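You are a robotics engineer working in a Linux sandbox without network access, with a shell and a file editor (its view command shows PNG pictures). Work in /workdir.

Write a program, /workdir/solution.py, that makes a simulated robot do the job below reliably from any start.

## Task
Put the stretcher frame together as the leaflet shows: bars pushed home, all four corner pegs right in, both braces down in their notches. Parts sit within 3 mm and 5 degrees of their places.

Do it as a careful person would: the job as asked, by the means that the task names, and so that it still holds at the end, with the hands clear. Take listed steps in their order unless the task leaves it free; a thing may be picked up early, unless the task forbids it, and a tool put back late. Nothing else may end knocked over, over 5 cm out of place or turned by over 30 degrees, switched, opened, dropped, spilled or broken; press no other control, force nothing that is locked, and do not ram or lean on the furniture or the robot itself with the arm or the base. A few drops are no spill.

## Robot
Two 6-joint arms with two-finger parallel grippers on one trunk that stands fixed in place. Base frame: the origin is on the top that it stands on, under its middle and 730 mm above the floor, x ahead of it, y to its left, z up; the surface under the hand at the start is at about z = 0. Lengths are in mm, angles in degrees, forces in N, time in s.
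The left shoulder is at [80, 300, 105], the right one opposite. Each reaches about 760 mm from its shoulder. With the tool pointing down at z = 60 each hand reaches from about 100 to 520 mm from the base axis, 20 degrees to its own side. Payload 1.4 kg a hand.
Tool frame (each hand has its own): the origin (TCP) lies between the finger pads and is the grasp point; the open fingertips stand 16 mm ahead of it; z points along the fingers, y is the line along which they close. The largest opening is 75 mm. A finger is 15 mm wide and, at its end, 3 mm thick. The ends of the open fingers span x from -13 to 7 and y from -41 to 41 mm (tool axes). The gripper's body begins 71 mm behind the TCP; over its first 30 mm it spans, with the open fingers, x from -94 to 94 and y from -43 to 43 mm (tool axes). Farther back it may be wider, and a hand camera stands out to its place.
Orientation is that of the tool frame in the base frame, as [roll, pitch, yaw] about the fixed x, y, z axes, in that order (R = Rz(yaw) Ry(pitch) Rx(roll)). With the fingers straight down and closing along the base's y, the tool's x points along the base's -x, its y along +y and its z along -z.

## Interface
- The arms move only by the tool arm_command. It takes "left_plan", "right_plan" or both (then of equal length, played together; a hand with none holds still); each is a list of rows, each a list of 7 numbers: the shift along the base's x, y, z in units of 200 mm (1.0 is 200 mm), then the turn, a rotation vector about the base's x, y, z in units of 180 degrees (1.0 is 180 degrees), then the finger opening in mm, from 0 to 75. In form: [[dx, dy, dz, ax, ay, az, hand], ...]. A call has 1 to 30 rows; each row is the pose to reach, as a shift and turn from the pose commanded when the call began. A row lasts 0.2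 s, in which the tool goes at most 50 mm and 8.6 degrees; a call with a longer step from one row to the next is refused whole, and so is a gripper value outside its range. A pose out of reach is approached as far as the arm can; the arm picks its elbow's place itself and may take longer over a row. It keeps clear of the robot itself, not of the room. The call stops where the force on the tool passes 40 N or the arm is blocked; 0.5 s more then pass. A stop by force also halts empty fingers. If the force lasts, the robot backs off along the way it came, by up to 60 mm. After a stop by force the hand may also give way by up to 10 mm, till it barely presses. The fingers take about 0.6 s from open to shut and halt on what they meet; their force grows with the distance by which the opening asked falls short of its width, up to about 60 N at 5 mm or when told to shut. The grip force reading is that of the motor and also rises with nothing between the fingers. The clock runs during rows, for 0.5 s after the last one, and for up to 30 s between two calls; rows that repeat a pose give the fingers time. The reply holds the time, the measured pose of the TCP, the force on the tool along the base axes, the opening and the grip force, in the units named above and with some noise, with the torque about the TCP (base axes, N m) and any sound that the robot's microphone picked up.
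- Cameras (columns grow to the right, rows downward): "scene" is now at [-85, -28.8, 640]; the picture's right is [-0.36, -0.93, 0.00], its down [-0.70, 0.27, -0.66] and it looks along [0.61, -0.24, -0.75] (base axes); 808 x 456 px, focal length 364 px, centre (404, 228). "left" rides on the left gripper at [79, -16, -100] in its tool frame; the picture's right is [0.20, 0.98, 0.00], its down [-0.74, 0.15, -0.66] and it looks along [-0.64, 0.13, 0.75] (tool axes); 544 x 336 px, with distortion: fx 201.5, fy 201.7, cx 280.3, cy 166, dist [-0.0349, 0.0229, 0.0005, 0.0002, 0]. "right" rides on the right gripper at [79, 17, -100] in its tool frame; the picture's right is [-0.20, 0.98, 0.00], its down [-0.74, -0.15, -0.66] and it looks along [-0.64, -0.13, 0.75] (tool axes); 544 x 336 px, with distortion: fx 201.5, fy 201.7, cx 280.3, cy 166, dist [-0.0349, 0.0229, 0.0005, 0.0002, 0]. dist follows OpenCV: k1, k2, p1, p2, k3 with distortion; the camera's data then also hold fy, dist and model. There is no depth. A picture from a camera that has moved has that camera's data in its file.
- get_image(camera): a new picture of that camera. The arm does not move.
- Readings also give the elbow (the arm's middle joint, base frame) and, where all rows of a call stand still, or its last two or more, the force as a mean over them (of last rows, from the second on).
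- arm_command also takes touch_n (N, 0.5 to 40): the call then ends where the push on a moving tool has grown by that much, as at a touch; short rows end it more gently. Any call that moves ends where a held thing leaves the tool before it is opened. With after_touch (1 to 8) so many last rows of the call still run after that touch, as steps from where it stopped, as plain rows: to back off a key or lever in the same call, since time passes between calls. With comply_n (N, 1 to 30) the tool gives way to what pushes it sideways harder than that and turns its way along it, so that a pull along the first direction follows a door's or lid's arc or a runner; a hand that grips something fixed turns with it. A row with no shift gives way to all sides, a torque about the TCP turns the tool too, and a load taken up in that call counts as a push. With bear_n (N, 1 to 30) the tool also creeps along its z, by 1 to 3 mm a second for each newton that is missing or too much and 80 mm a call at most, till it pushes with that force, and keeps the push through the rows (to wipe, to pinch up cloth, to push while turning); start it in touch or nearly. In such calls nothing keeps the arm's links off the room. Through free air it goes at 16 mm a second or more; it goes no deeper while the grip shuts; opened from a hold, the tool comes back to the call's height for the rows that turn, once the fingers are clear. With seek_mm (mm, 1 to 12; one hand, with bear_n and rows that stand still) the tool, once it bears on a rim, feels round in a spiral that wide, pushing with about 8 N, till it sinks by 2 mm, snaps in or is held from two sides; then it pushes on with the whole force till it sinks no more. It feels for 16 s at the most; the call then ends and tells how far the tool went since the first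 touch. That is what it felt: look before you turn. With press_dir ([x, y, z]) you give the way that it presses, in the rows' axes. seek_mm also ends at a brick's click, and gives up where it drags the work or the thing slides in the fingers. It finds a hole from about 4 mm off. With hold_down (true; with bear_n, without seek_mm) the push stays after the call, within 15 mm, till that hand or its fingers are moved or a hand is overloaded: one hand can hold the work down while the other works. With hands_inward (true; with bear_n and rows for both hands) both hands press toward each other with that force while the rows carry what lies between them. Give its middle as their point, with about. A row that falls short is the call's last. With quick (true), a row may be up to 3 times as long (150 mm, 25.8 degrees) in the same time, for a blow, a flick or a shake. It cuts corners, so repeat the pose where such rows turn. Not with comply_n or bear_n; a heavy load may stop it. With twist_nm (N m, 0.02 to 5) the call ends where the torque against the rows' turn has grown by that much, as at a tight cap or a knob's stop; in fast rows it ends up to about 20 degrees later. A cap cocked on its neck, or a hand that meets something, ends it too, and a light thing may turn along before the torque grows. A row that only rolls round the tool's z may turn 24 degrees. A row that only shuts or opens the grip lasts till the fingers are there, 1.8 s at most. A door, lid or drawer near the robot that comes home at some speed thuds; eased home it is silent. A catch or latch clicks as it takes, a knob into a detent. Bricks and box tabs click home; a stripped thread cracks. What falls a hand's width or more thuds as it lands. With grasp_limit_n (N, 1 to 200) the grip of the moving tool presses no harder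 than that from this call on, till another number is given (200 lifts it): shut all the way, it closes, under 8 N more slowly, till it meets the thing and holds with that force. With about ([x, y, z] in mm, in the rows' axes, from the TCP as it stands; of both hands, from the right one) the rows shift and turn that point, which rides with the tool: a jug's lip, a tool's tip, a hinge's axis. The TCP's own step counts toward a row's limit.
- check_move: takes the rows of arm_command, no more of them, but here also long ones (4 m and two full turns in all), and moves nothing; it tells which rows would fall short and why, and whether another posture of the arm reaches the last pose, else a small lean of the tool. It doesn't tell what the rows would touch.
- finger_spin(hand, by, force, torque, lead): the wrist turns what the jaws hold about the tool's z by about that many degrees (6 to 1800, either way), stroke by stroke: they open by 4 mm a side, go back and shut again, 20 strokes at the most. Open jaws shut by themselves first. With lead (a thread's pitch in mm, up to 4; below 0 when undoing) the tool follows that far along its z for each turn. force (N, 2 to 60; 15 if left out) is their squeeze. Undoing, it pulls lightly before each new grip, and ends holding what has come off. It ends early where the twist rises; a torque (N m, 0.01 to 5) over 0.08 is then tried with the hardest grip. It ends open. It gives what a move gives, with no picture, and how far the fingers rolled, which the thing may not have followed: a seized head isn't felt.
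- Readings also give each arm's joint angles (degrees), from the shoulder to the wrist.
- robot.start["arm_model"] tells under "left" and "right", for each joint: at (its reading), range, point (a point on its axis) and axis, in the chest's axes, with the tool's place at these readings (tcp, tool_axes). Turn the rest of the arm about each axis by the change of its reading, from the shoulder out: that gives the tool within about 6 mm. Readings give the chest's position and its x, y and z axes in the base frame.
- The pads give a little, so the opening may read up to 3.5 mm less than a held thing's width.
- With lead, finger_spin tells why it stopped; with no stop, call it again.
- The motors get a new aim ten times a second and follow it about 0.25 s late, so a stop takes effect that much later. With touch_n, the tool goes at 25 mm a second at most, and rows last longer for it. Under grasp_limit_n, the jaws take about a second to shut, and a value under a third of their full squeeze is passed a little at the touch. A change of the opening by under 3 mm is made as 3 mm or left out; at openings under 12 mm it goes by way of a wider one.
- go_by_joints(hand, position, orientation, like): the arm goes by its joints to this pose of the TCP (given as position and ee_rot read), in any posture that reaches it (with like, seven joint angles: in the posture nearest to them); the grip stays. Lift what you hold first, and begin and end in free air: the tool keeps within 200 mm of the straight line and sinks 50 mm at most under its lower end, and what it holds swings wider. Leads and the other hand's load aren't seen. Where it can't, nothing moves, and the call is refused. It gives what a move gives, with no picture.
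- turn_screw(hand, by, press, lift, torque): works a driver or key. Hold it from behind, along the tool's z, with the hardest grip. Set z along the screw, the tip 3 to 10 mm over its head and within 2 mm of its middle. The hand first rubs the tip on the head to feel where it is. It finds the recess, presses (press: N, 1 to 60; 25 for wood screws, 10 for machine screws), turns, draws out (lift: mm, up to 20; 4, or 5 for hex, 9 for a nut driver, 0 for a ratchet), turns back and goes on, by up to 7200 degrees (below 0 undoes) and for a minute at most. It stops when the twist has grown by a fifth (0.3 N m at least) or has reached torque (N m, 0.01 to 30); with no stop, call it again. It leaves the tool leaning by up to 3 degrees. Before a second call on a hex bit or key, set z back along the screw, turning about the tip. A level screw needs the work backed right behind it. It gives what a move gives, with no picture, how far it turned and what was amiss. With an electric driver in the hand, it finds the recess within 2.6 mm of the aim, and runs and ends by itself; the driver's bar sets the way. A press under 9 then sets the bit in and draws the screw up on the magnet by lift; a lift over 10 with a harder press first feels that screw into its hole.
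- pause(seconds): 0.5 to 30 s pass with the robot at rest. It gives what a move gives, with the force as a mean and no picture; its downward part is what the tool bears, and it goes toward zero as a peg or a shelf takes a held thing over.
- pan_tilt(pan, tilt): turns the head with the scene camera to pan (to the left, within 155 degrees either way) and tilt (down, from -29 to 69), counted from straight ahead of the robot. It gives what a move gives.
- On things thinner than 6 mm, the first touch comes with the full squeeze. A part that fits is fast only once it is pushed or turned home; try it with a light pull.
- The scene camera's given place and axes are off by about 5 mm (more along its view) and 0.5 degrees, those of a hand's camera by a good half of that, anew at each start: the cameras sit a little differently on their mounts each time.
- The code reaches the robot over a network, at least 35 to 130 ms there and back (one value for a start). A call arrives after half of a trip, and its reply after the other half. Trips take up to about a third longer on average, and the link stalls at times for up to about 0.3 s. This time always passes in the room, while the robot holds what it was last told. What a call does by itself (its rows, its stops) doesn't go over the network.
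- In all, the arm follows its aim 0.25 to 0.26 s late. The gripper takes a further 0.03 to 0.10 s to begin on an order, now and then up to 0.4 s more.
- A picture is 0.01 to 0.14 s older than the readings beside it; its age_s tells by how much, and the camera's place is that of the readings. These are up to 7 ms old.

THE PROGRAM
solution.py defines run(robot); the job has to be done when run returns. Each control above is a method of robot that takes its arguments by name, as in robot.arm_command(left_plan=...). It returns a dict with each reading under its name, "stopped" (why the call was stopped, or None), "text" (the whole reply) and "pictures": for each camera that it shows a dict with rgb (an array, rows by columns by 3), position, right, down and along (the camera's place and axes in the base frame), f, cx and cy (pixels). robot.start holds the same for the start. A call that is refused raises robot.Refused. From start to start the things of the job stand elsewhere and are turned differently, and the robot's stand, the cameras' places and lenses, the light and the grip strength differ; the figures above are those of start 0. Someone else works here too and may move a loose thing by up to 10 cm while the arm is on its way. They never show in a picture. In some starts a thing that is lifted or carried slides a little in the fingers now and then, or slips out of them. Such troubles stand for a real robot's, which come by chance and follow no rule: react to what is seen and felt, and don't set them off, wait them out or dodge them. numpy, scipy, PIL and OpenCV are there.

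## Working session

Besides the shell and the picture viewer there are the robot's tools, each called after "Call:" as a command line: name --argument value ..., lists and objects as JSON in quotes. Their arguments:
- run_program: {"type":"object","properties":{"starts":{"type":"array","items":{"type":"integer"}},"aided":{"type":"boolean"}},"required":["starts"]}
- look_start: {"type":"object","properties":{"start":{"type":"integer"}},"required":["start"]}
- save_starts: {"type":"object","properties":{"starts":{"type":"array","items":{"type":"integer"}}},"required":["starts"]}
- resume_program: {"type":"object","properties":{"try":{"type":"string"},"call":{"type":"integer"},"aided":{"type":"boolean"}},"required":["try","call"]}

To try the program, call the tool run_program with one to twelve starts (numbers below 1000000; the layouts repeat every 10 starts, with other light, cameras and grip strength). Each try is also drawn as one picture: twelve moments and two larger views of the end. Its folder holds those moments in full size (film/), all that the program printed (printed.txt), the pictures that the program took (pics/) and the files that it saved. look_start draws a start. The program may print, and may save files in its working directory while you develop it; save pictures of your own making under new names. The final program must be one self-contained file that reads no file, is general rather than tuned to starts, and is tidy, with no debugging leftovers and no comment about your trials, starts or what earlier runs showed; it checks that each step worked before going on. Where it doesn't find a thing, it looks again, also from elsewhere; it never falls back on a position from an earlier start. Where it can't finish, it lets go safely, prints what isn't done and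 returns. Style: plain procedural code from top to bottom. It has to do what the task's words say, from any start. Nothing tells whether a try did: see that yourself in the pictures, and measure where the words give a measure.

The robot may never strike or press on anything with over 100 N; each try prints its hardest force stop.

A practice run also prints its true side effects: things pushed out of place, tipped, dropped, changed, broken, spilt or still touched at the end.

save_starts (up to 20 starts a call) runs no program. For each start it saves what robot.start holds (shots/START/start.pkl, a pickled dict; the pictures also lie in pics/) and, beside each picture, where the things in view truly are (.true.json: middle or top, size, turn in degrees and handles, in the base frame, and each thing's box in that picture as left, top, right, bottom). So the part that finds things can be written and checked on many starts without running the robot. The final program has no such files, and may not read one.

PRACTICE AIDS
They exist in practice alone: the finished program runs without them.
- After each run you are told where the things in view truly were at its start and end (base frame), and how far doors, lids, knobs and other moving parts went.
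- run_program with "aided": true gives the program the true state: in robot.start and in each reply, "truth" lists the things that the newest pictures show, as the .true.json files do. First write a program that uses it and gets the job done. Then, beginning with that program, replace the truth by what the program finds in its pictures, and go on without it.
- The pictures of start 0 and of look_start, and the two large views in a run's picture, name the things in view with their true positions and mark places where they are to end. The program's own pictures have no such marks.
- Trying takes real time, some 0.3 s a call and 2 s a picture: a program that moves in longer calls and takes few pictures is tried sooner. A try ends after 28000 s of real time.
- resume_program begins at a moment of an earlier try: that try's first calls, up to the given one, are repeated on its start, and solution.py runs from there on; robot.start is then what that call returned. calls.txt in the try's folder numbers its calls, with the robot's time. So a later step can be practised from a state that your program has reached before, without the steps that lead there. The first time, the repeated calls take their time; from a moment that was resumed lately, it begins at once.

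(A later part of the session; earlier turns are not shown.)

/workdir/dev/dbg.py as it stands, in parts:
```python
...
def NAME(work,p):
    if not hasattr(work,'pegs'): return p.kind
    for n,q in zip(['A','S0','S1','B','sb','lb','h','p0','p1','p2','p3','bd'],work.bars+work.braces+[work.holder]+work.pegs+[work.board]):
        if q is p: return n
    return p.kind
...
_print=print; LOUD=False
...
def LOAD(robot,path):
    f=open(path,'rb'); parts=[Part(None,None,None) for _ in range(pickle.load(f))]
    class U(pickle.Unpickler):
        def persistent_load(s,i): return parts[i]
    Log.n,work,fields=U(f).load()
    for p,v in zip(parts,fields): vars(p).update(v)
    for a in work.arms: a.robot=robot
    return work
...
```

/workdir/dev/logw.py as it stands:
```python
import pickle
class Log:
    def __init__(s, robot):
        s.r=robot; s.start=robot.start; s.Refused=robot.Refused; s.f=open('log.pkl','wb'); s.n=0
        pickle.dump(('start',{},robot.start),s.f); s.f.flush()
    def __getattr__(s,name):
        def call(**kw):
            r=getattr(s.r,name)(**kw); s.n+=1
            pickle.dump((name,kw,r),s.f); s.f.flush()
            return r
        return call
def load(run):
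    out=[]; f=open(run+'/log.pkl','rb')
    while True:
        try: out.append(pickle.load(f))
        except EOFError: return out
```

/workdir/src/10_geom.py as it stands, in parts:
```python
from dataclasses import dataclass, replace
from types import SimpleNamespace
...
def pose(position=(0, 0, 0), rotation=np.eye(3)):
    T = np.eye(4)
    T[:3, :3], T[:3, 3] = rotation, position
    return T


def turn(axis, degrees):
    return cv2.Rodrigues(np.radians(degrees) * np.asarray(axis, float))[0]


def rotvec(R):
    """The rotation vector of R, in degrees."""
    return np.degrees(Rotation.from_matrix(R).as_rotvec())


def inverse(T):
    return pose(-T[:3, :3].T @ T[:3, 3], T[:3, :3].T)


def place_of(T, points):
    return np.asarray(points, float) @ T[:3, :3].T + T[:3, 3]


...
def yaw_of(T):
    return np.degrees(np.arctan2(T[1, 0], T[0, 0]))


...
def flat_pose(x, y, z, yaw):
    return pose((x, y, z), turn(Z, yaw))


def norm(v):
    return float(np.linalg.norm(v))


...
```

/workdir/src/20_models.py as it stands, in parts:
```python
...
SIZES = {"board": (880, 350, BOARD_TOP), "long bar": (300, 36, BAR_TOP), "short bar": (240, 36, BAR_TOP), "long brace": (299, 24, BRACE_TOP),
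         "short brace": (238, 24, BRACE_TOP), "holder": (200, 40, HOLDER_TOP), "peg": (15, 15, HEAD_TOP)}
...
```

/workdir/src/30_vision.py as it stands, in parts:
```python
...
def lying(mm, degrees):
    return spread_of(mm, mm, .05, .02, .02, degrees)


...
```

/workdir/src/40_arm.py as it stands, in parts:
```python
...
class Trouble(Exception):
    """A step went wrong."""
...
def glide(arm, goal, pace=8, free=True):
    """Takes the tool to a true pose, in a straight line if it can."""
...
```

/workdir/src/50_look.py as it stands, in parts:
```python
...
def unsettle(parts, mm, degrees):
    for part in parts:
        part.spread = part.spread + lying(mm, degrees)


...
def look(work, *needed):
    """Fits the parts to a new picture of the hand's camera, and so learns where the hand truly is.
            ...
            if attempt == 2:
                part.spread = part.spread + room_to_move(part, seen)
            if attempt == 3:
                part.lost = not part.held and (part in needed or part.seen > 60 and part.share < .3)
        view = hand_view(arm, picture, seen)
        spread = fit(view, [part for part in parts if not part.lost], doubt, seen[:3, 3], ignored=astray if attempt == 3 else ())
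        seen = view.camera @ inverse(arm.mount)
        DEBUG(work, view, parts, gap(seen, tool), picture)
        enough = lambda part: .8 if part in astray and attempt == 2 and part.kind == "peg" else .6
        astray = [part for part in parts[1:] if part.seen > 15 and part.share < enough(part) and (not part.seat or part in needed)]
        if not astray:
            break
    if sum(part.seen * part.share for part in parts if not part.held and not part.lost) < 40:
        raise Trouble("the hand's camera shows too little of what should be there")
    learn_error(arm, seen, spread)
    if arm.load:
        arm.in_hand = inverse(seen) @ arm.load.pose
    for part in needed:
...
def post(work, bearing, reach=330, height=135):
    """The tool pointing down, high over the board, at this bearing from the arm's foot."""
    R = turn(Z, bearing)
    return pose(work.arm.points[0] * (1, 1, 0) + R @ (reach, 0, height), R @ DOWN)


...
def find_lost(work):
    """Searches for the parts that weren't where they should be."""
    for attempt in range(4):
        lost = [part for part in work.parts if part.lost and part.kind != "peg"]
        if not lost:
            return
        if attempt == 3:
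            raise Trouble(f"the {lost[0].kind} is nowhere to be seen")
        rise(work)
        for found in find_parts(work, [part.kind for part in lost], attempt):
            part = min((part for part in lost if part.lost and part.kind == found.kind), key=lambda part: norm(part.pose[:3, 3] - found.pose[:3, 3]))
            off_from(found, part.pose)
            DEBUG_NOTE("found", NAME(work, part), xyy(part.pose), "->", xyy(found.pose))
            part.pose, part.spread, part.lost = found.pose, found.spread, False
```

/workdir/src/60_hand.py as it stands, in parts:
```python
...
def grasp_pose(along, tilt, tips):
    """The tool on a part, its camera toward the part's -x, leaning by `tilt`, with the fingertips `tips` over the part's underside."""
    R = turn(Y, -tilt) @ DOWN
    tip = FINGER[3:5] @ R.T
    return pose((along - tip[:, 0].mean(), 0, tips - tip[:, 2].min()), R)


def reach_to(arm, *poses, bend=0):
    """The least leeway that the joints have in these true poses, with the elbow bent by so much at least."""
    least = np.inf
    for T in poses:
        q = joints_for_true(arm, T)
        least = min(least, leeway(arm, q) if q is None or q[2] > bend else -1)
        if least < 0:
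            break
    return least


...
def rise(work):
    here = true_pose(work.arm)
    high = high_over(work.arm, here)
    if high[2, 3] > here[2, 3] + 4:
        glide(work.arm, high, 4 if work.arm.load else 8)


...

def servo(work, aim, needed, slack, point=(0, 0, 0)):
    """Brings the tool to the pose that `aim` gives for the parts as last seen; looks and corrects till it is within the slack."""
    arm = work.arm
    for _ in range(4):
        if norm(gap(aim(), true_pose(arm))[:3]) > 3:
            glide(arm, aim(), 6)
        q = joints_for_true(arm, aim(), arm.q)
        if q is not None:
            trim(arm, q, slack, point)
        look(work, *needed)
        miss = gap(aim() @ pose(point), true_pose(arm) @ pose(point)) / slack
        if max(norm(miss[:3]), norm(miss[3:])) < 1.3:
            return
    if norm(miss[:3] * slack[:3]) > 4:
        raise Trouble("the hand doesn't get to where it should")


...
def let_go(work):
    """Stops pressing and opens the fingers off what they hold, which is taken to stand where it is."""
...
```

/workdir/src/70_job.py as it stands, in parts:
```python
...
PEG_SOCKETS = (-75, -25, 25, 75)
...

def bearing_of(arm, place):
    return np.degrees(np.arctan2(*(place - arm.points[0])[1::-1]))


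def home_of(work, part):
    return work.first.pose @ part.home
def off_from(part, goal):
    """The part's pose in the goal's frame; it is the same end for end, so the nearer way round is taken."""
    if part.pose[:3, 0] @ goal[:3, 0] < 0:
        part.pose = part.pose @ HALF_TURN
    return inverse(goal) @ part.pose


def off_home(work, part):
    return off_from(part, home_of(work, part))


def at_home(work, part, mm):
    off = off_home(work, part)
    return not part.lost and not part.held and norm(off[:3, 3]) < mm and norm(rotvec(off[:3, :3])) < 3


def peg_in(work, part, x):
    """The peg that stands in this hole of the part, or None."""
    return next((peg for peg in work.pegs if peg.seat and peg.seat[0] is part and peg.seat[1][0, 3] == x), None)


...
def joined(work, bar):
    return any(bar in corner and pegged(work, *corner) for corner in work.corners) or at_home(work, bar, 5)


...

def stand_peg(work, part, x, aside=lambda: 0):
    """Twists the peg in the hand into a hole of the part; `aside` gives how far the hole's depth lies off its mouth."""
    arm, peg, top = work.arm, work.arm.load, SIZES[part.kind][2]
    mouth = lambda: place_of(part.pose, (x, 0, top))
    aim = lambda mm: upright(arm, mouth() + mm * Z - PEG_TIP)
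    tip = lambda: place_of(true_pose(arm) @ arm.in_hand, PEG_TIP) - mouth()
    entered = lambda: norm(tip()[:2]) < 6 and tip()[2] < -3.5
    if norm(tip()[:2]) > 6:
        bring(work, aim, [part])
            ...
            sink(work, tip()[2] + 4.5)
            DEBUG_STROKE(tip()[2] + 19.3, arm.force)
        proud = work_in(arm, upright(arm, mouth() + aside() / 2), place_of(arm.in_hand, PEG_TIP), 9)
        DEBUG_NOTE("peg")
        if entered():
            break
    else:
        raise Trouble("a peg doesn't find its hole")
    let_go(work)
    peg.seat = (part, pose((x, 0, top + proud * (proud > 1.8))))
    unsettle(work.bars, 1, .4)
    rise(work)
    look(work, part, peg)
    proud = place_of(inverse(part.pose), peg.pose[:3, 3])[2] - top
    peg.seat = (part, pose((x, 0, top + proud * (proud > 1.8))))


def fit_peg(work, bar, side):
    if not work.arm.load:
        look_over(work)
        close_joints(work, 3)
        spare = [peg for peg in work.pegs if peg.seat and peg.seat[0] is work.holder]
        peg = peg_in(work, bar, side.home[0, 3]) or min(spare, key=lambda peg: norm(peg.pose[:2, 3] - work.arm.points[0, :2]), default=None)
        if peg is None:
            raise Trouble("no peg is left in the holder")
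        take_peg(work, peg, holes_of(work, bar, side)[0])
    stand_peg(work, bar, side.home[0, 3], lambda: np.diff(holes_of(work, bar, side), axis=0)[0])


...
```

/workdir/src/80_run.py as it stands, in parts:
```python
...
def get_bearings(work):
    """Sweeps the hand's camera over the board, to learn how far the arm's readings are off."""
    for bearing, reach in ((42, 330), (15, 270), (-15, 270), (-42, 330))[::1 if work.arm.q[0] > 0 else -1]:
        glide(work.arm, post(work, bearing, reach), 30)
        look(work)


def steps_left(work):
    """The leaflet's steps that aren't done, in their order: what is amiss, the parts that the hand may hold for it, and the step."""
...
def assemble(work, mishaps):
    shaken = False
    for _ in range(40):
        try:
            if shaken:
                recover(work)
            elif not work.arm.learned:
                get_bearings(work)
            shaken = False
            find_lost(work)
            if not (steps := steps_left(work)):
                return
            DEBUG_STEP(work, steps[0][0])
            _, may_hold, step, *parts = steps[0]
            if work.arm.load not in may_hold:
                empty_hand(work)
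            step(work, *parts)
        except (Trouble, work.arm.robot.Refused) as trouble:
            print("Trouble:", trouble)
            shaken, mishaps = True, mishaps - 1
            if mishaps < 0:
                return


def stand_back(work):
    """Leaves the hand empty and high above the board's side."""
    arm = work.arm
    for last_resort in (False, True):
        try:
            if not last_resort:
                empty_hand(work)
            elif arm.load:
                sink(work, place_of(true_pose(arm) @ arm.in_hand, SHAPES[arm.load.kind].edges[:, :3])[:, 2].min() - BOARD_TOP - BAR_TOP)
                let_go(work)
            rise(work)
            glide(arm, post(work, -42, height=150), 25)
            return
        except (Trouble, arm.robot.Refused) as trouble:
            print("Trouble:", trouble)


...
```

```bash
cd /workdir && cat runs/024_start45/printed.txt | head -50; sed -n 1,60p runs/024_start45/looks.txt | cut -c1-220; cat dev/dv.py
```

```text
[405] Trouble: the holder isn't where it was
[411] found h [449.2  93.3 179.8] -> [448.   92.  179.8]
[432] Trouble: the holder isn't where it was
[438] found h [ 447.7   92.9 -180. ] -> [447.8  91.8 179.8]
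[458] Trouble: the holder isn't where it was
[464] found h [ 448.2   92.7 -180. ] -> [448.   91.7 179.9]
[746] Trouble: the short bar isn't where it was
[752] found S1 [ 385.8 -423.7    1. ] -> [ 385.9 -423.4    1.1]
[770] Trouble: the short bar isn't where it was
[776] found S1 [ 385.7 -423.6    0.9] -> [ 386.  -423.4    1.1]
[794] Trouble: the short bar isn't where it was
[800] found S1 [ 385.7 -423.6    0.9] -> [ 386.1 -423.5    1.1]
[819] Trouble: the short bar isn't where it was
[825] found S1 [ 385.9 -423.6    0.9] -> [ 386.1 -423.5    1.1]
[841] Trouble: the short bar isn't where it was
[847] found S1 [ 386.  -423.7    0.9] -> [ 386.1 -423.5    1.1]
[868] Trouble: the short bar isn't where it was
[874] found S1 [ 385.8 -423.7    0.9] -> [ 386.1 -423.5    1.1]
[893] Trouble: the short bar isn't where it was
[899] found S1 [ 386.  -423.7    0.9] -> [ 386.1 -423.5    1.1]
[920] Trouble: the short bar isn't where it was
[926] found S1 [ 385.4 -423.6    0.9] -> [ 386.  -423.5    1.1]
[947] Trouble: the short bar isn't where it was
[953] found S1 [ 385.7 -423.6    0.9] -> [ 386.1 -423.6    1.1]
[973] Trouble: the short bar isn't where it was
[975] Not done: the long brace isn't down.
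  [6] look 0 long bar:135/1.0 long bar:14/0.7 short bar:64/1.0 long brace:101/1.0 short bar:64/1.0 short brace:21/1.0 holder:56/1.0
  [6] look 0 long bar:62/1.0 long bar:124/0.9 long brace:77/0.9 short brace:57/1.0 holder:56/1.0
  [8] look [10.7 -8.7  1.2 -4.  -1.6 -0. ] bd:39/1.0 A:72/0.9 S0:80/1.0 lb:109/1.0 h:33/1.0 p1:14/1.0
  [10] look [ 2.4  0.2 -2.1  0.4  0.5 -0.3] bd:16/1.0 A:263/1.0 B:30/1.0 S0:96/1.0 lb:123/0.7 S1:154/0.9 sb:74/1.0 h:54/0.9 p1:19/1.0 p2:27/1.0
  [12] look [ 2.5  2.2 -0.   0.1  0.1  0.2] bd:159/1.0 A:198/1.0 B:108/0.9 S1:78/1.0 sb:44/0.9
  [14] look [-0.5  0.6 -1.5  0.5  0.3 -0.1] bd:130/1.0 A:43/1.0 B:101/1.0 S1:91/1.0 sb:68/1.0
[14] STEP the first long bar isn't laid out
  [16] look [-1.1  0.  -0.8 -0.5  0.2 -0.1] bd:62/1.0 A:159/0.9 B:24/0.9 S1:44/0.8
  [20] look [ 0.3  0.1 -0.4 -0.1 -0.   0.1] bd:56/1.0 A:150/0.9 B:21/0.9 S1:58/0.9
  [22] look [ 0.1 -0.1  0.2  0.1 -0.  -0. ] bd:51/1.0 A:149/0.8 B:20/0.9 S1:61/1.0
  [25] look [-0.2  0.6 -0.3 -0.1 -0.  -0. ] bd:49/1.0 A:152/0.7 B:29/0.9 S1:57/0.9
  [27] look [-0.1 -0.  -0.2 -0.   0.1  0. ] bd:45/1.0 A:112/0.9 B:28/1.0 S1:66/0.9
  [29] look [ 0.2 -0.7 -0.  -0.2 -0.   0.1] bd:53/1.0 A:143/0.8 B:30/0.9 S1:72/0.9 sb:19/1.0
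  [31] look [-0.3 -0.1 -0.   0.1  0.1 -0.1] A:85/0.8 B:35/1.0 S1:103/0.9 sb:30/1.0
  [34] look [-0.   0.   0.3  0.1 -0.1  0.1] A:86/0.8 B:24/1.0 S1:112/1.0 sb:21/1.0
  [39] look [ 0.4  0.   0.  -0.1 -0.  -0.1] A:86/0.8 B:32/0.9 S1:92/0.9
  [44] look [ 0.3 -0.2 -0.5  0.1 -0.1  0. ] A:101/0.9 B:31/1.0 S1:70/0.9 sb:19/1.0
[44] STEP a short bar isn't home
  [46] look [ 0.5  0.8  0.7 -0.3  0.1 -0.1] bd:41/1.0 A:123/1.0 S0:155/1.0 lb:128/1.0 S1:30/1.0 h:97/0.8 p0:20/1.0 p1:28/1.0 p2:32/1.0 p3:39/1.0
  [49] look [ 0.9  0.2 -0.7 -0.  -0.  -0.1] A:142/1.0 S0:230/1.0 lb:129/1.0 S1:25/1.0 h:60/0.8 p0:18/1.0 p1:29/1.0 p2:34/1.0 p3:26/1.0
  [51] look [-1.1 -0.1  0.1 -0.1  0.2  0.1] A:145/1.0 S0:167/1.0 lb:130/1.0 S1:18/1.0 h:77/0.8 p0:14/1.0 p1:29/1.0 p2:37/1.0 p3:20/1.0
  [55] look [ 0.9  0.2 -0.1  0.1 -0.2 -0.1] A:161/1.0 S0:217/1.0 lb:136/1.0 h:43/0.9 p0:13/1.0 p1:31/1.0 p2:40/1.0
  [57] look [-0.1  0.1 -0.2 -0.   0.   0.1] A:162/1.0 S0:138/1.0 lb:157/1.0 S1:12/0.8 h:48/1.0 p0:13/1.0 p1:32/1.0 p2:39/1.0
  [59] look [ 0.5  0.3 -0.8  0.  -0.1  0. ] bd:47/1.0 A:138/1.0 S0:138/0.9 lb:139/1.0 S1:33/0.9 h:102/0.9 p0:20/1.0 p1:29/1.0 p2:32/1.0 p3:42/1.0
  [62] look [-1.   0.6 -0.5 -0.1  0.   0.1] bd:14/1.0 A:181/1.0 B:32/1.0 S0:138/0.9 lb:170/1.0 S1:102/1.0 sb:33/1.0 h:38/1.0 p0:18/1.0
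  [64] look [ 0.   0.3  0.4  0.1 -0.  -0. ] A:145/1.0 B:24/1.0 S0:138/1.0 lb:155/0.9 S1:88/1.0 sb:17/1.0 h:32/1.0
  [71] look [-0.  -0.1 -0.6 -0.   0.1  0. ] A:136/1.0 S0:138/1.0 lb:116/1.0 S1:54/1.0 h:20/0.9
  [74] look [ 0.  -0.1  0.1 -0.   0.   0. ] A:132/1.0 S0:138/1.0 lb:120/1.0 S1:54/1.0 h:21/0.9
  [79] look [ 0.6  0.1 -0.2 -0.  -0.2  0. ] bd:13/1.0 A:178/1.0 B:34/1.0 S0:209/1.0 lb:156/0.8 S1:103/1.0 sb:33/1.0 h:42/1.0 p0:18/1.0
  [81] look [-0.2  0.3  0.2 -0.1 -0.  -0.1] S0:106/1.0 lb:154/1.0 S1:57/0.9 h:30/1.0
  [83] look [-0.8 -0.2  0.  -0.   0.1  0. ] S0:98/0.9 lb:138/0.6 S1:43/0.9 h:16/0.9
  [83] look [-0.8 -0.2  0.  -0.   0.1  0. ] S0:98/0.9 lb:138/0.6 S1:43/0.9 h:16/0.9
  [83] look [-0.9 -0.2  0.1 -0.   0.2  0. ] S0:97/0.9 lb:138/0.6 S1:43/0.9 h:16/0.9
  [85] look [-0.1  0.1  0.   0.1  0.  -0. ] S0:144/1.0 lb:127/0.7 S1:35/1.0
  [87] look [-0.2  0.1  0.1 -0.   0.   0. ] S0:145/0.9 lb:119/0.9 S1:33/1.0
  [92] look [-0.1  0.5 -0.1 -0.1 -0.1  0.1] bd:17/0.9 A:270/1.0 B:92/1.0 S0:119/1.0 lb:119/0.7 S1:154/0.9 sb:121/1.0 h:25/1.0
  [94] look [-0.3  0.5  0.4 -0.1  0.2 -0.1] bd:14/1.0 A:148/1.0 B:125/1.0 S0:175/1.0 lb:23/0.6 S1:136/1.0 sb:143/0.9
  [94] look [-0.3  0.5  0.4 -0.1  0.2 -0.1] bd:14/1.0 A:147/1.0 B:125/1.0 S0:175/1.0 lb:23/0.6 S1:136/1.0 sb:143/0.9
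  [94] look [-0.3  0.5  0.4 -0.1  0.2 -0.1] bd:14/1.0 A:152/1.0 B:125/1.0 S0:174/1.0 lb:22/0.9 S1:136/1.0 sb:143/0.9
[94] frame A [ 283.2 -295.1  -89.4] S0 [0.16, 2.08, 0.24]
[94] STEP a short bar isn't home
  [96] look [ 0.6  0.   0.   0.  -0.  -0.1] bd:53/1.0 B:265/0.9 S1:155/1.0 sb:112/1.0
  [99] look [ 0.1  0.5 -0.4  0.1  0.  -0.1] bd:47/1.0 B:226/0.9 S1:187/1.0 sb:114/1.0
  [104] look [-0.2  0.5  0.   0.   0.1 -0. ] bd:49/1.0 B:231/0.9 S1:165/1.0 sb:112/0.9
  [106] look [-0.3 -0.2 -0.2 -0.   0.1 -0.1] bd:45/1.0 B:199/0.9 S1:219/1.0 sb:124/0.6
  [106] look [-0.3 -0.2 -0.2 -0.   0.1 -0.1] bd:45/1.0 B:199/0.9 S1:219/1.0 sb:124/0.6
  [110] look [ 0.8 -0.7  0.8 -0.1 -0.1  0. ] bd:43/1.0 B:181/0.9 S1:163/1.0 sb:117/0.8
  [112] look [ 0.1  0.5  0.4  0.2  0.1 -0. ] bd:47/1.0 B:199/1.0 S1:137/1.0 sb:116/0.7
  [114] look [ 0.  -0.1 -0.3  0.   0.1 -0.1] bd:56/1.0 B:271/1.0 S1:137/0.9 sb:104/1.0
  [117] look [-0.4  0.5 -0.5  0.   0.1  0. ] bd:67/1.0 A:89/1.0 B:164/1.0 S0:26/1.0 S1:137/0.9 sb:130/0.9
  [121] look [-0.2  0.1 -0.1 -0.  -0.  -0.1] bd:14/1.0 A:82/1.0 B:108/1.0 S1:137/1.0 sb:134/0.8
  [128] look [ 0.1 -0.4  0.2 -0.   0.  -0. ] A:99/1.0 B:97/1.0 S1:137/1.0 sb:130/0.9
  [134] look [ 0.1  0.2  0.1  0.1 -0.1 -0. ] A:92/1.0 B:103/1.0 S1:137/1.0 sb:139/1.0
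  [140] look [-0.  -0.1 -0.3 -0.1  0.  -0. ] A:102/1.0 B:103/1.0 S1:137/1.0 sb:140/0.9
  [146] look [-0.   0.3 -0.   0.   0.   0.1] A:99/1.0 B:109/1.0 S1:137/1.0 sb:142/1.0
  [151] look [ 0.3 -0.  -0.1 -0.1 -0.1  0. ] bd:33/0.9 A:71/1.0 B:138/1.0 S0:21/0.9 S1:204/1.0 sb:138/0.9
  [153] look [ 0.3  0.3  0.2 -0.  -0.1 -0. ] bd:32/1.0 B:163/1.0 S1:111/1.0 sb:183/1.0
  [156] look [-0.8 -0.4  0.2 -0.   0.1  0.2] B:96/1.0 S1:137/0.9 sb:154/1.0
  [158] look [-0.2  0.2 -0.2  0.2 -0.1  0. ] B:89/1.0 S1:140/0.9 sb:144/1.0
  [165] look [-0.1 -0.3 -0.1 -0.1 -0.1  0.1] B:73/1.0 S1:145/0.9 sb:129/1.0
import sys,glob,json,pickle
sys.path.insert(0,'/workdir/dev')
from logw import load
for f in sorted(glob.glob('/workdir/src/[0-9]*.py')): exec(compile(open(f).read(),f,'exec'))
np.set_printoptions(precision=2,suppress=True,linewidth=220)
def truth_parts(things,spread=None):
    P=[]
    for t in things:
        c=t['centre']; n=t['name']; y=t['yaw']; sp=lying(.5,.4) if spread is None else spread.copy()
        k={'long stretcher bar':'long bar','short stretcher bar':'short bar','short cross brace':'short brace','long cross brace':'long brace','corner peg':'peg','peg holder':'holder','work board':'board'}.get(n)
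        if k is None: continue
        if k in('short bar','holder'): y+=90
        z={'board':0,'peg':34.5}.get(k,12)
        P.append(Part(k,flat_pose(c[0],c[1],z,y),lying(.001,.001) if k=='board' else sp))
    P.sort(key=lambda p:p.kind!='board')
    return P
def tool(r,h): return pose(r[h+'_position'],Rotation.from_euler('xyz',r[h+'_ee_rot'],degrees=True).as_matrix())
def overlay(view,s=3,extra=None):
    im=cv2.resize(view.rgb.astype(np.uint8)[:,:,::-1],None,fx=s,fy=s,interpolation=cv2.INTER_CUBIC)
    m=cv2.resize(view.hidden,None,fx=s,fy=s,interpolation=cv2.INTER_NEAREST)>0
    im[m]=im[m]//2+np.array([60,0,40],np.uint8)
    if hasattr(view,'debug'):
        samples,offsets,match,motion,step,good=view.debug
        px=samples.pixels+samples.normals*(motion@step)[:,None]
        for p,g,w in zip(px,good,samples.weight):
            cv2.circle(im,tuple(np.round(((p+.5)*s-.5)*8).astype(int)),8 if s<3 else 11,((0,200,0) if w>.5 else (200,200,0)) if g else (0,0,255),-1,cv2.LINE_AA,3)
    return im
def looks_of(run):
    f=open(run+'/looks.pkl','rb'); D={}
    while True:
        try: r=pickle.load(f)
        except EOFError: break
        if r[1]['rgb'].ndim<3: r[1]['rgb']=cv2.imdecode(r[1]['rgb'],1)
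        D[r[0]]=r
    return D
```

```bash
cd /workdir && cat runs/024_start55/printed.txt | head -60; grep -v " look " runs/024_start55/looks.txt | cut -c1-220 | head -80
```

```text
[475] Trouble: the hand doesn't get to where it should
[487] Trouble: the peg isn't where it was
[521] Trouble: the long bar isn't where it was
[526] found A [ 271.2 -285.9  -89.3] -> [ 272.6 -285.2  -89.1]
[529] Trouble: the long bar isn't where it was
[534] found A [ 271.4 -286.   -89.2] -> [ 272.6 -285.4  -89.2]
[537] Trouble: the long bar isn't where it was
[542] found A [ 271.3 -286.2  -89.3] -> [ 272.6 -285.5  -89.2]
[545] Trouble: the long bar isn't where it was
[550] found A [ 271.3 -286.1  -89.3] -> [ 272.6 -285.6  -89.2]
[553] Trouble: the long bar isn't where it was
[558] found A [ 271.3 -286.3  -89.3] -> [ 272.6 -285.6  -89.2]
[561] Trouble: the long bar isn't where it was
[566] found A [ 271.3 -286.2  -89.3] -> [ 272.6 -285.4  -89.2]
[582] Trouble: the long bar isn't where it was
[588] found A [ 271.9 -286.6  -89.2] -> [ 272.7 -286.   -89.2]
[603] Trouble: the long bar isn't where it was
[609] found A [ 271.7 -287.   -89.2] -> [ 269.1 -284.6  -90.8]
[635] Trouble: the peg isn't where it was
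[681] Trouble: the long bar isn't where it was
[686] found A [ 266.7 -284.6  -90.8] -> [ 268.6 -284.3  -90.8]
[697] Trouble: the long bar isn't where it was
[722] Not done: a short bar isn't home; a corner peg isn't in; a corner peg isn't in; a corner peg isn't in; the short brace isn't down; the long brace isn't down.
[14] STEP the first long bar isn't laid out
[45] STEP a short bar isn't home
[100] frame A [ 272.8 -285.   -90.2] S0 [0.23, 1.72, 0.25]
[100] STEP a short bar isn't home
[155] frame A [ 272.5 -284.7  -90.2] S0 [0.24, 1.34, 0.39] S1 [-0.44, -3.22, 0.24]
[173] frame A [ 272.5 -284.7  -90.3] S0 [0.23, 1.39, 0.41] S1 [-0.29, -2.11, -0.3]
[173] STEP the second long bar isn't home
[275] frame A [ 272.5 -284.5  -90.3] S0 [0.18, 1.41, 0.39] S1 [-0.61, -1.76, -0.15] B [-0.09, 0.37, 0.06]
[275] STEP a corner peg isn't in
[279] frame A [ 272.5 -284.6  -90.3] S0 [0.23, 1.64, 0.37] S1 [-0.4, -1.81, -0.14] B [-0.16, 0.4, 0.06]
[279] gaps [0.9 2.1 1.6 2.3] [ 0.2  0.  -0.5  1. ] -0.2
[294] frame A [ 272.5 -284.4  -90.3] S0 [0.23, 1.34, 0.4] S1 [-0.04, 0.2, 0.13] B [-0.02, 0.39, 0.07]
[294] gaps [ 0.6  2.   0.1 -0.4] [ 0.2 -0.  -0.1  0.6] -0.0
[323] frame A [ 272.5 -284.9  -90.3] S0 [0.44, 0.23, -0.04] S1 [0.04, 0.2, 0.12] B [-0.37, 0.61, -0.07]
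[323] gaps [ 0.3 -0.2  0.1  0. ] [ 0.4  0.3 -0.   0.4] -0.4
[323] peg tilt 15 48
[379] hover [0.5 0.3 2.8]
[383] peg 12.8(3) 9.5(1) 5.2(1) 0.2(1)
[387] STEP a corner peg isn't in
[391] frame A [ 271.7 -285.   -89.9] S0 [-0.21, 0.22, -0.12] S1 [0.18, -0.11, -0.04] B [0.18, 1.56, -0.39]
[391] gaps [0.4 0.2 0.1 0. ] [-0.2  2.6  0.2  0.4] 0.2
[426] frame A [ 270.6 -284.7  -89.8] S0 [-0.19, -0.44, -0.12] S1 [0.11, -0.96, -0.16] B [1.12, -0.33, -0.04]
[426] gaps [-0.3  0.5  0.7  0.1] [-0.2 -0.1  0.1 -0.6] 1.1
[426] peg tilt 24 48
[475] Trouble: the hand doesn't get to where it should
[477] STEP a corner peg isn't in
[480] hover [-0.   0.   2.5]
[483] peg 13.4(3) 13.7(-4) 15.2(-2)
[487] Trouble: the peg isn't where it was
[496] STEP a corner peg isn't in
[500] frame A [ 271.2 -285.9  -89.3] S0 [-0.06, 0.24, -0.47] S1 [-0.24, -0.63, -0.35] B [0.99, -0.1, -0.09]
[500] gaps [1.1 0.4 0.  0.2] [ 0.  -0.  -0.2 -0.2] 1.0
[500] peg tilt 30 48
[521] Trouble: the long bar isn't where it was
[526] found A [ 271.2 -285.9  -89.3] -> [ 272.6 -285.2  -89.1]
[526] STEP a corner peg isn't in
[529] Trouble: the long bar isn't where it was
[534] found A [ 271.4 -286.   -89.2] -> [ 272.6 -285.4  -89.2]
[534] STEP a corner peg isn't in
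[537] Trouble: the long bar isn't where it was
[542] found A [ 271.3 -286.2  -89.3] -> [ 272.6 -285.5  -89.2]
[542] STEP a corner peg isn't in
[545] Trouble: the long bar isn't where it was
[550] found A [ 271.3 -286.1  -89.3] -> [ 272.6 -285.6  -89.2]
[550] STEP a corner peg isn't in
[553] Trouble: the long bar isn't where it was
[558] found A [ 271.3 -286.3  -89.3] -> [ 272.6 -285.6  -89.2]
[558] STEP a corner peg isn't in
[561] Trouble: the long bar isn't where it was
[566] found A [ 271.3 -286.2  -89.3] -> [ 272.6 -285.4  -89.2]
[566] STEP a corner peg isn't in
[582] Trouble: the long bar isn't where it was
[588] found A [ 271.9 -286.6  -89.2] -> [ 272.7 -286.   -89.2]
[588] STEP a corner peg isn't in
[603] Trouble: the long bar isn't where it was
[609] found A [ 271.7 -287.   -89.2] -> [ 269.1 -284.6  -90.8]
[609] STEP a short bar isn't home
[628] hover [-0.2 -0.2  1.5]
[631] peg 11.2(5) 10.9(4) 10.7(4)
[635] Trouble: the peg isn't where it was
[644] STEP the second long bar isn't home
[660] frame A [ 266.7 -284.5  -90.8] S0 [0.4, 1.61, 0.75] S1 [0.1, 0.57, 0.67] B [-2.42, -0.02, 0.15]
[660] STEP a corner peg isn't in
[664] frame A [ 266.7 -284.6  -90.8] S0 [0.38, 1.84, 0.76] S1 [-0.02, 0.67, 0.63] B [-2.39, -0.03, 0.06]
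[664] gaps [0.5 0.9 0.4 0.5] [ 0.4 -0.7 -0.   0. ] -2.4
[664] peg tilt 39 48
[681] Trouble: the long bar isn't where it was
[686] found A [ 266.7 -284.6  -90.8] -> [ 268.6 -284.3  -90.8]
[686] STEP a corner peg isn't in
[697] Trouble: the long bar isn't where it was
[712] hover [-0.6  0.3  2.3]
[716] peg 4.7(2) 1.1(0) 1.2(3) 1.2(2)
[722] Not done: a short bar isn't home; a corner peg isn't in; a corner peg isn't in; a corner peg isn't in; the short brace isn't down; the long brace isn't down.
```

```bash
cd /workdir && grep -c "STEP the frame isn't square" runs/024_*/looks.txt; grep -h "Trouble" runs/0{1[5-9],2[0-4]}_*/printed.txt | sed 's/^\[[0-9]*\] //' | sed 's/[-0-9.]\+/N/g' | sort | uniq -c | sort -rn; grep -l "slipped\|left the tool\|leaves" runs/*/printed.txt | head -20; grep -h -i "slip\|left the" runs/*/printed.txt | cut -c1-200 | head -20
```

```text
runs/024_start40/looks.txt:0
runs/024_start41/looks.txt:0
runs/024_start42/looks.txt:0
runs/024_start43/looks.txt:0
runs/024_start44/looks.txt:0
runs/024_start45/looks.txt:0
runs/024_start46/looks.txt:0
runs/024_start47/looks.txt:0
runs/024_start48/looks.txt:2
runs/024_start49/looks.txt:0
runs/024_start52/looks.txt:0
runs/024_start55/looks.txt:0
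     20 Trouble: the long brace doesn't go down
     16 Trouble: the short bar isn't where it was
     13 Trouble: a peg is out of reach
     10 Trouble: the long bar isn't where it was
      6 Trouble: the long bar is nowhere to be seen
      4 Trouble: the hand doesn't get to where it should
      3 Trouble: the peg isn't where it was
      3 Trouble: the holder isn't where it was
      2 Trouble: the right arm stopped: what it held has slipped out
      2 Trouble: the arm can't reach [ N N  N]
      1 Trouble: the hand's camera shows too little of what should be there
      1 <run_path>NTrouble: the long bar isn't where it was
      1     raise Trouble(f"the {partNkind} isn't where it was")
runs/015_start28/printed.txt
runs/024_start41/printed.txt
runs/024_start48/printed.txt
[125] TROUBLE S1 the right arm stopped: what it held has slipped out
[33] Trouble: the right arm stopped: what it held has slipped out
[634] Trouble: the right arm stopped: what it held has slipped out
```

```bash
cd /workdir && cp -r src bak/src_0745 && python3 - <<'E'
import re
def sub(f,a,b,n=1):
    s=open(f).read(); assert s.count(a)>=1,(f,a); assert n!=1 or s.count(a)==1,(f,a,s.count(a)); open(f,'w').write(s.replace(a,b))
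sub('src/50_look.py','''        enough = lambda part: .8 if part in astray and attempt == 2 and part.kind == "peg" else .6
''','''        enough = lambda part: .8 if part in astray and attempt == 2 and part.kind == "peg" else .6 - .15 * min(part.false_alarms, 3)
''')
sub('src/50_look.py','''            off_from(found, part.pose)
''','''            part.false_alarms += norm(off_from(found, part.pose)[:3, 3]) < 3
''')
sub('src/70_job.py','''def at_home(work, part, mm):
    off = off_home(work, part)
    return not part.lost and not part.held and norm(off[:3, 3]) < mm and norm(rotvec(off[:3, :3])) < 3
''','''def at_home(work, part, slack):
    """Whether the part is in its place to within the slack along each of the frame's axes."""
    off = part.home @ off_home(work, part) - part.home
    return not part.lost and not part.held and (np.abs(off[:3, 3]) < slack).all() and np.abs(off[:3, :3]).max() < np.radians(3)
''')
sub('src/70_job.py','''or at_home(work, bar, 5)''','''or at_home(work, bar, (12 if bar is work.second else 8, 4, 2.5))''')
sub('src/70_job.py','''    let_go(work)
    peg.seat = (part, pose((x, 0, top + proud * (proud > 1.8))))
    unsettle(work.bars, 1, .4)
    rise(work)
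    look(work, part, peg)
    proud = place_of(inverse(part.pose), peg.pose[:3, 3])[2] - top
    peg.seat = (part, pose((x, 0, top + proud * (proud > 1.8))))
''','''    let_go(work)
    seat_peg(peg, part, x, proud)
    unsettle(work.bars, 1, .4)
    rise(work)
    if not spot_peg(work, peg, part, x, (proud, 0, 10)):
        raise Trouble("a peg doesn't stand in its hole")


def find_standing_pegs(work):
    """Looks for the lost pegs in the holes that should be free."""
    holes = [(bar, side.home[0, 3]) for bar, side in work.corners] + [(work.holder, x) for x in PEG_SOCKETS]
    mouth = lambda hole: place_of(hole[0].pose, (hole[1], 0, SIZES[hole[0].kind][2]))
    for peg in work.pegs:
        for hole in sorted(holes, key=lambda hole: norm(mouth(hole) - peg.pose[:3, 3])):
            if peg.lost and not peg_in(work, *hole):
                look_from(work, mouth(hole))
                spot_peg(work, peg, *hole, (0, 10))
''')
sub('src/70_job.py','''def stand_peg(work, part, x, aside=lambda: 0):''','''def seat_peg(peg, part, x, proud):
    peg.seat = (part, pose((x, 0, SIZES[part.kind][2] + proud * (proud > 1.8))))


def spot_peg(work, peg, part, x, guesses):
    """Tells whether the peg shows in this hole of the part, about as proud as one of the guesses."""
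    for proud in guesses:
        seat_peg(peg, part, x, proud)
        with suppress(Trouble):
            look(work, peg)
            seat_peg(peg, part, x, place_of(inverse(part.pose), peg.pose[:3, 3])[2] - SIZES[part.kind][2])
            return True
    peg.seat, peg.lost = None, True
    return False


def stand_peg(work, part, x, aside=lambda: 0):''')
sub('src/10_geom.py','from dataclasses','from contextlib import suppress\nfrom dataclasses')
sub('src/60_hand.py','''def servo(work''','''def look_from(work, place):
    """Brings the open hand to where its camera shows this place between the fingers."""
    arm = work.arm
    for tilt in range(0, 46, 5):
        tool = flat_pose(*place, bearing_of(arm, place)) @ grasp_pose(-25, tilt, 45)
        if reach_to(arm, tool) > 3:
            break
    rise(work)
    arm.grip = 75.
    glide(arm, tool, 25)


def servo(work''')
sub('src/70_job.py','''def bearing_of(arm, place):
    return np.degrees(np.arctan2(*(place - arm.points[0])[1::-1]))


''','')
sub('src/60_hand.py','''def reach_to(arm''','''def bearing_of(arm, place):
    return np.degrees(np.arctan2(*(place - arm.points[0])[1::-1]))


def reach_to(arm''')
sub('src/80_run.py','''    if not work.arm.load:
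        get_bearings(work)
''','''    if not work.arm.load:
        get_bearings(work)
        find_standing_pegs(work)
''')
sub('src/80_run.py','''            _, may_hold, step, *parts = steps[0]
''','''            amiss, may_hold, step, *parts = steps[0]
''')
sub('src/80_run.py','''            step(work, *parts)
''','''            step(work, *parts)
            if steps[0] in steps_left(work):
                raise Trouble(amiss)
''')
sub('src/80_run.py','post(work, -42, height=150)','post(work, -42)')
E
grep -v " look " runs/024_start48/looks.txt | tail -22 | cut -c1-250
```

```text
[684] frame A [ 272.5 -295.1  -89.5] S0 [0.45, 0.3, 0.25] S1 [0.26, -0.68, 0.24] B [-0.48, 0.85, 0.06] sb [2.49, -0.13, 0.4]
[684] front [ 2.1 -0.8 -0.6  2.1  0.1 -0.4] lap 2.11
[686] frame A [ 272.2 -295.1  -89.5] S0 [0.78, 0.27, 0.22] S1 [0.48, -0.67, 0.22] B [-0.22, 0.95, 0.01] sb [2.52, -0.12, 0.36]
[686] side [ 1.9 -0.8 -0.1  1.9  0.3 -0.4] lap 1.86
[686] STEP the long brace isn't down
[690] frame A [ 272.5 -295.1  -89.5] S0 [0.47, 0.35, 0.24] S1 [0.23, -0.82, 0.25] B [-0.29, 0.63, 0.07] sb [2.12, 0.06, 0.26]
[690] gaps [-0.2  0.4  1.1  0.5] [ 0.6 -0.2  0.3  0.4] -0.3
[725] hover 1 [-0.  -0.  -0.5 -0.  -0.2 -0. ]
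[739] long brace True [-2.8  1.1  3.3 -2.8 -0.6  2.8] frame moved [ 2.  -0.8 -0.1] 5.5(-3) 5.0(-9) 6.6(-4) 4.5(-4) 4.4(-0) 4.3(1) 4.0(5) 3.9(9) 3.6(7) 3.7(4) 3.5(2) 3.1(1)
[745] hover -1 [-0.7 -0.1  0.3 -0.7  0.1 -2.4]
[760] long brace False [ 3.4 -0.5  0.1  3.4  0.7 -1.7] frame moved [-0.9 -0.  -0. ] 2.3(4) -0.0(-4) -1.0(-3) -1.1(-2) -1.1(-2) -1.0(-1) -0.7(2) -0.6(5) -0.8(4) -1.0(3) -1.1(-0) -1.2(-2) -1.2(-5)
[767] frame A [ 272.7 -294.2  -89.2] S0 [0.44, 1.59, -0.08] S1 [0.38, 0.1, 0.07] B [-0.28, 0.2, -0.06] sb [0.09, 0.19, 0.06] lb [1.16, 0.99, 0.29]
[767] front [ 1.4 -0.   0.9  1.3  1.4 -1.2] lap -0.24
[769] frame A [ 272.4 -294.2  -89.1] S0 [0.7, 1.26, 0.07] S1 [0.14, 0.06, 0.06] B [-0.08, 0.71, -0.19] sb [0.78, -0.08, 0.12] lb [0.78, 1.18, 0.01]
[769] side [ 0.7  0.6  0.2  0.7  1.1 -0.5] lap 0.45
[769] STEP the frame isn't square
[773] frame A [ 272.6 -294.   -89.1] S0 [0.43, 0.97, 0.02] S1 [0.13, -0.3, 0.02] B [0.19, 0.47, -0.17] sb [0.38, -0.35, 0.11] lb [0.85, 1.03, -0.03]
[773] gaps [ 0.9  1.2  0.2 -0.1] [ 0.3  0.3 -0.  -0.1] 0.2
[773] STEP the frame isn't square
[777] frame A [ 272.7 -293.9  -89.2] S0 [0.34, 0.92, 0.04] S1 [0.16, -0.34, 0.04] B [0.16, 0.39, -0.12] sb [-0.11, -0.58, 0.13] lb [0.97, 0.95, 0.01]
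[777] gaps [ 0.8  1.1  0.3 -0.1] [ 0.2  0.2 -0.  -0.1] 0.2
[778] The frame is together.
```

```bash
cd /workdir && cat > dev/t29.py <<'E'
import sys; sys.path.insert(0,'/workdir/dev')
from dv import *
import dv
exec(open('/workdir/dev/dbg.py').read().replace('def overlay','def overlay2'),dv.__dict__)
import __main__
work=dv.LOAD(None,sys.argv[1])
for p in work.bars+work.braces+[work.holder]:
    o=dv.off_home(work,p) if p.home is not None else p.pose
    dv._print(dv.NAME(work,p),p.pose[:3,3],dv.rotvec(p.pose[:3,:3]@dv.turn(dv.Z,-dv.yaw_of(p.pose))),'off',o[:3,3],dv.rotvec(o[:3,:3]),p.lost)
E
python3 dev/t29.py runs/024_start48/ck_769.pkl; python3 dev/t29.py runs/024_start48/ck_686.pkl
```

```text
A [ 272.4 -294.2   12.1] [-0.1  0.5 -0. ] off [0. 0. 0.] [0. 0. 0.] False
S0 [ 373.1 -159.4   12.3] [ 0.1  0.1 -0. ] off [0.7 1.3 1.4] [ 0.2 -0.4  0.1] False
S1 [ 376.5 -424.5   12. ] [-0.4 -0.  -0. ] off [0.1 0.1 0.6] [-0.3 -0.5  0.1] False
B [ 477.1 -291.    12.4] [-0.1 -0.2  0. ] off [-0.1  0.7  2.1] [ 0.7  0.  -0.2] False
sb [ 375.2 -292.7   22. ] [ 0.1  0.  -0. ] off [ 0.8 -0.1  0.8] [ 0.2 -0.5  0.1] False
lb [ 375.7 -293.4   22. ] [0. 0. 0.] off [0.8 1.2 0.8] [0.5 0.1 0. ] False
h [439.9  97.3  11.6] [-0.1  0.3  0. ] off [439.9  97.3  11.6] [  -0.5   -0.2 -179.6] False
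A [ 272.2 -295.1   12.3] [-0.  -0.2  0. ] off [0. 0. 0.] [0. 0. 0.] False
S0 [ 373.8 -161.9   12. ] [ 0.3  0.1 -0. ] off [ 0.8  0.3 -0.5] [0.3 0.3 0.2] False
S1 [ 376.  -426.8   12.3] [-0.4 -0.  -0. ] off [ 0.5 -0.7 -0.4] [-0.3  0.2  0.2] False
B [ 477.2 -293.    12.3] [-0.  -0.4  0. ] off [-0.2  1.  -0.7] [0.2 0.  0. ] False
sb [ 376.7 -294.2   22. ] [0. 0. 0.] off [ 2.5 -0.1 -0.6] [0.  0.2 0.4] False
lb [428.6   6.3  10.7] [ 0.5  0.2 -0. ] off [-300.    57.1  -12. ] [ -0.7   0.1 -89.9] False
h [439.6  98.1  11. ] [-0.1  0.2  0. ] off [439.6  98.1  11. ] [  0.2   0.2 179.5] False
```

```bash
cd /workdir && sed -i 's/return spread_of(mm, mm, .05, .02, .02, degrees)/return spread_of(mm, mm, 0, 0, 0, degrees)/' src/30_vision.py && ./mk e4
```

```text
(no output)
```

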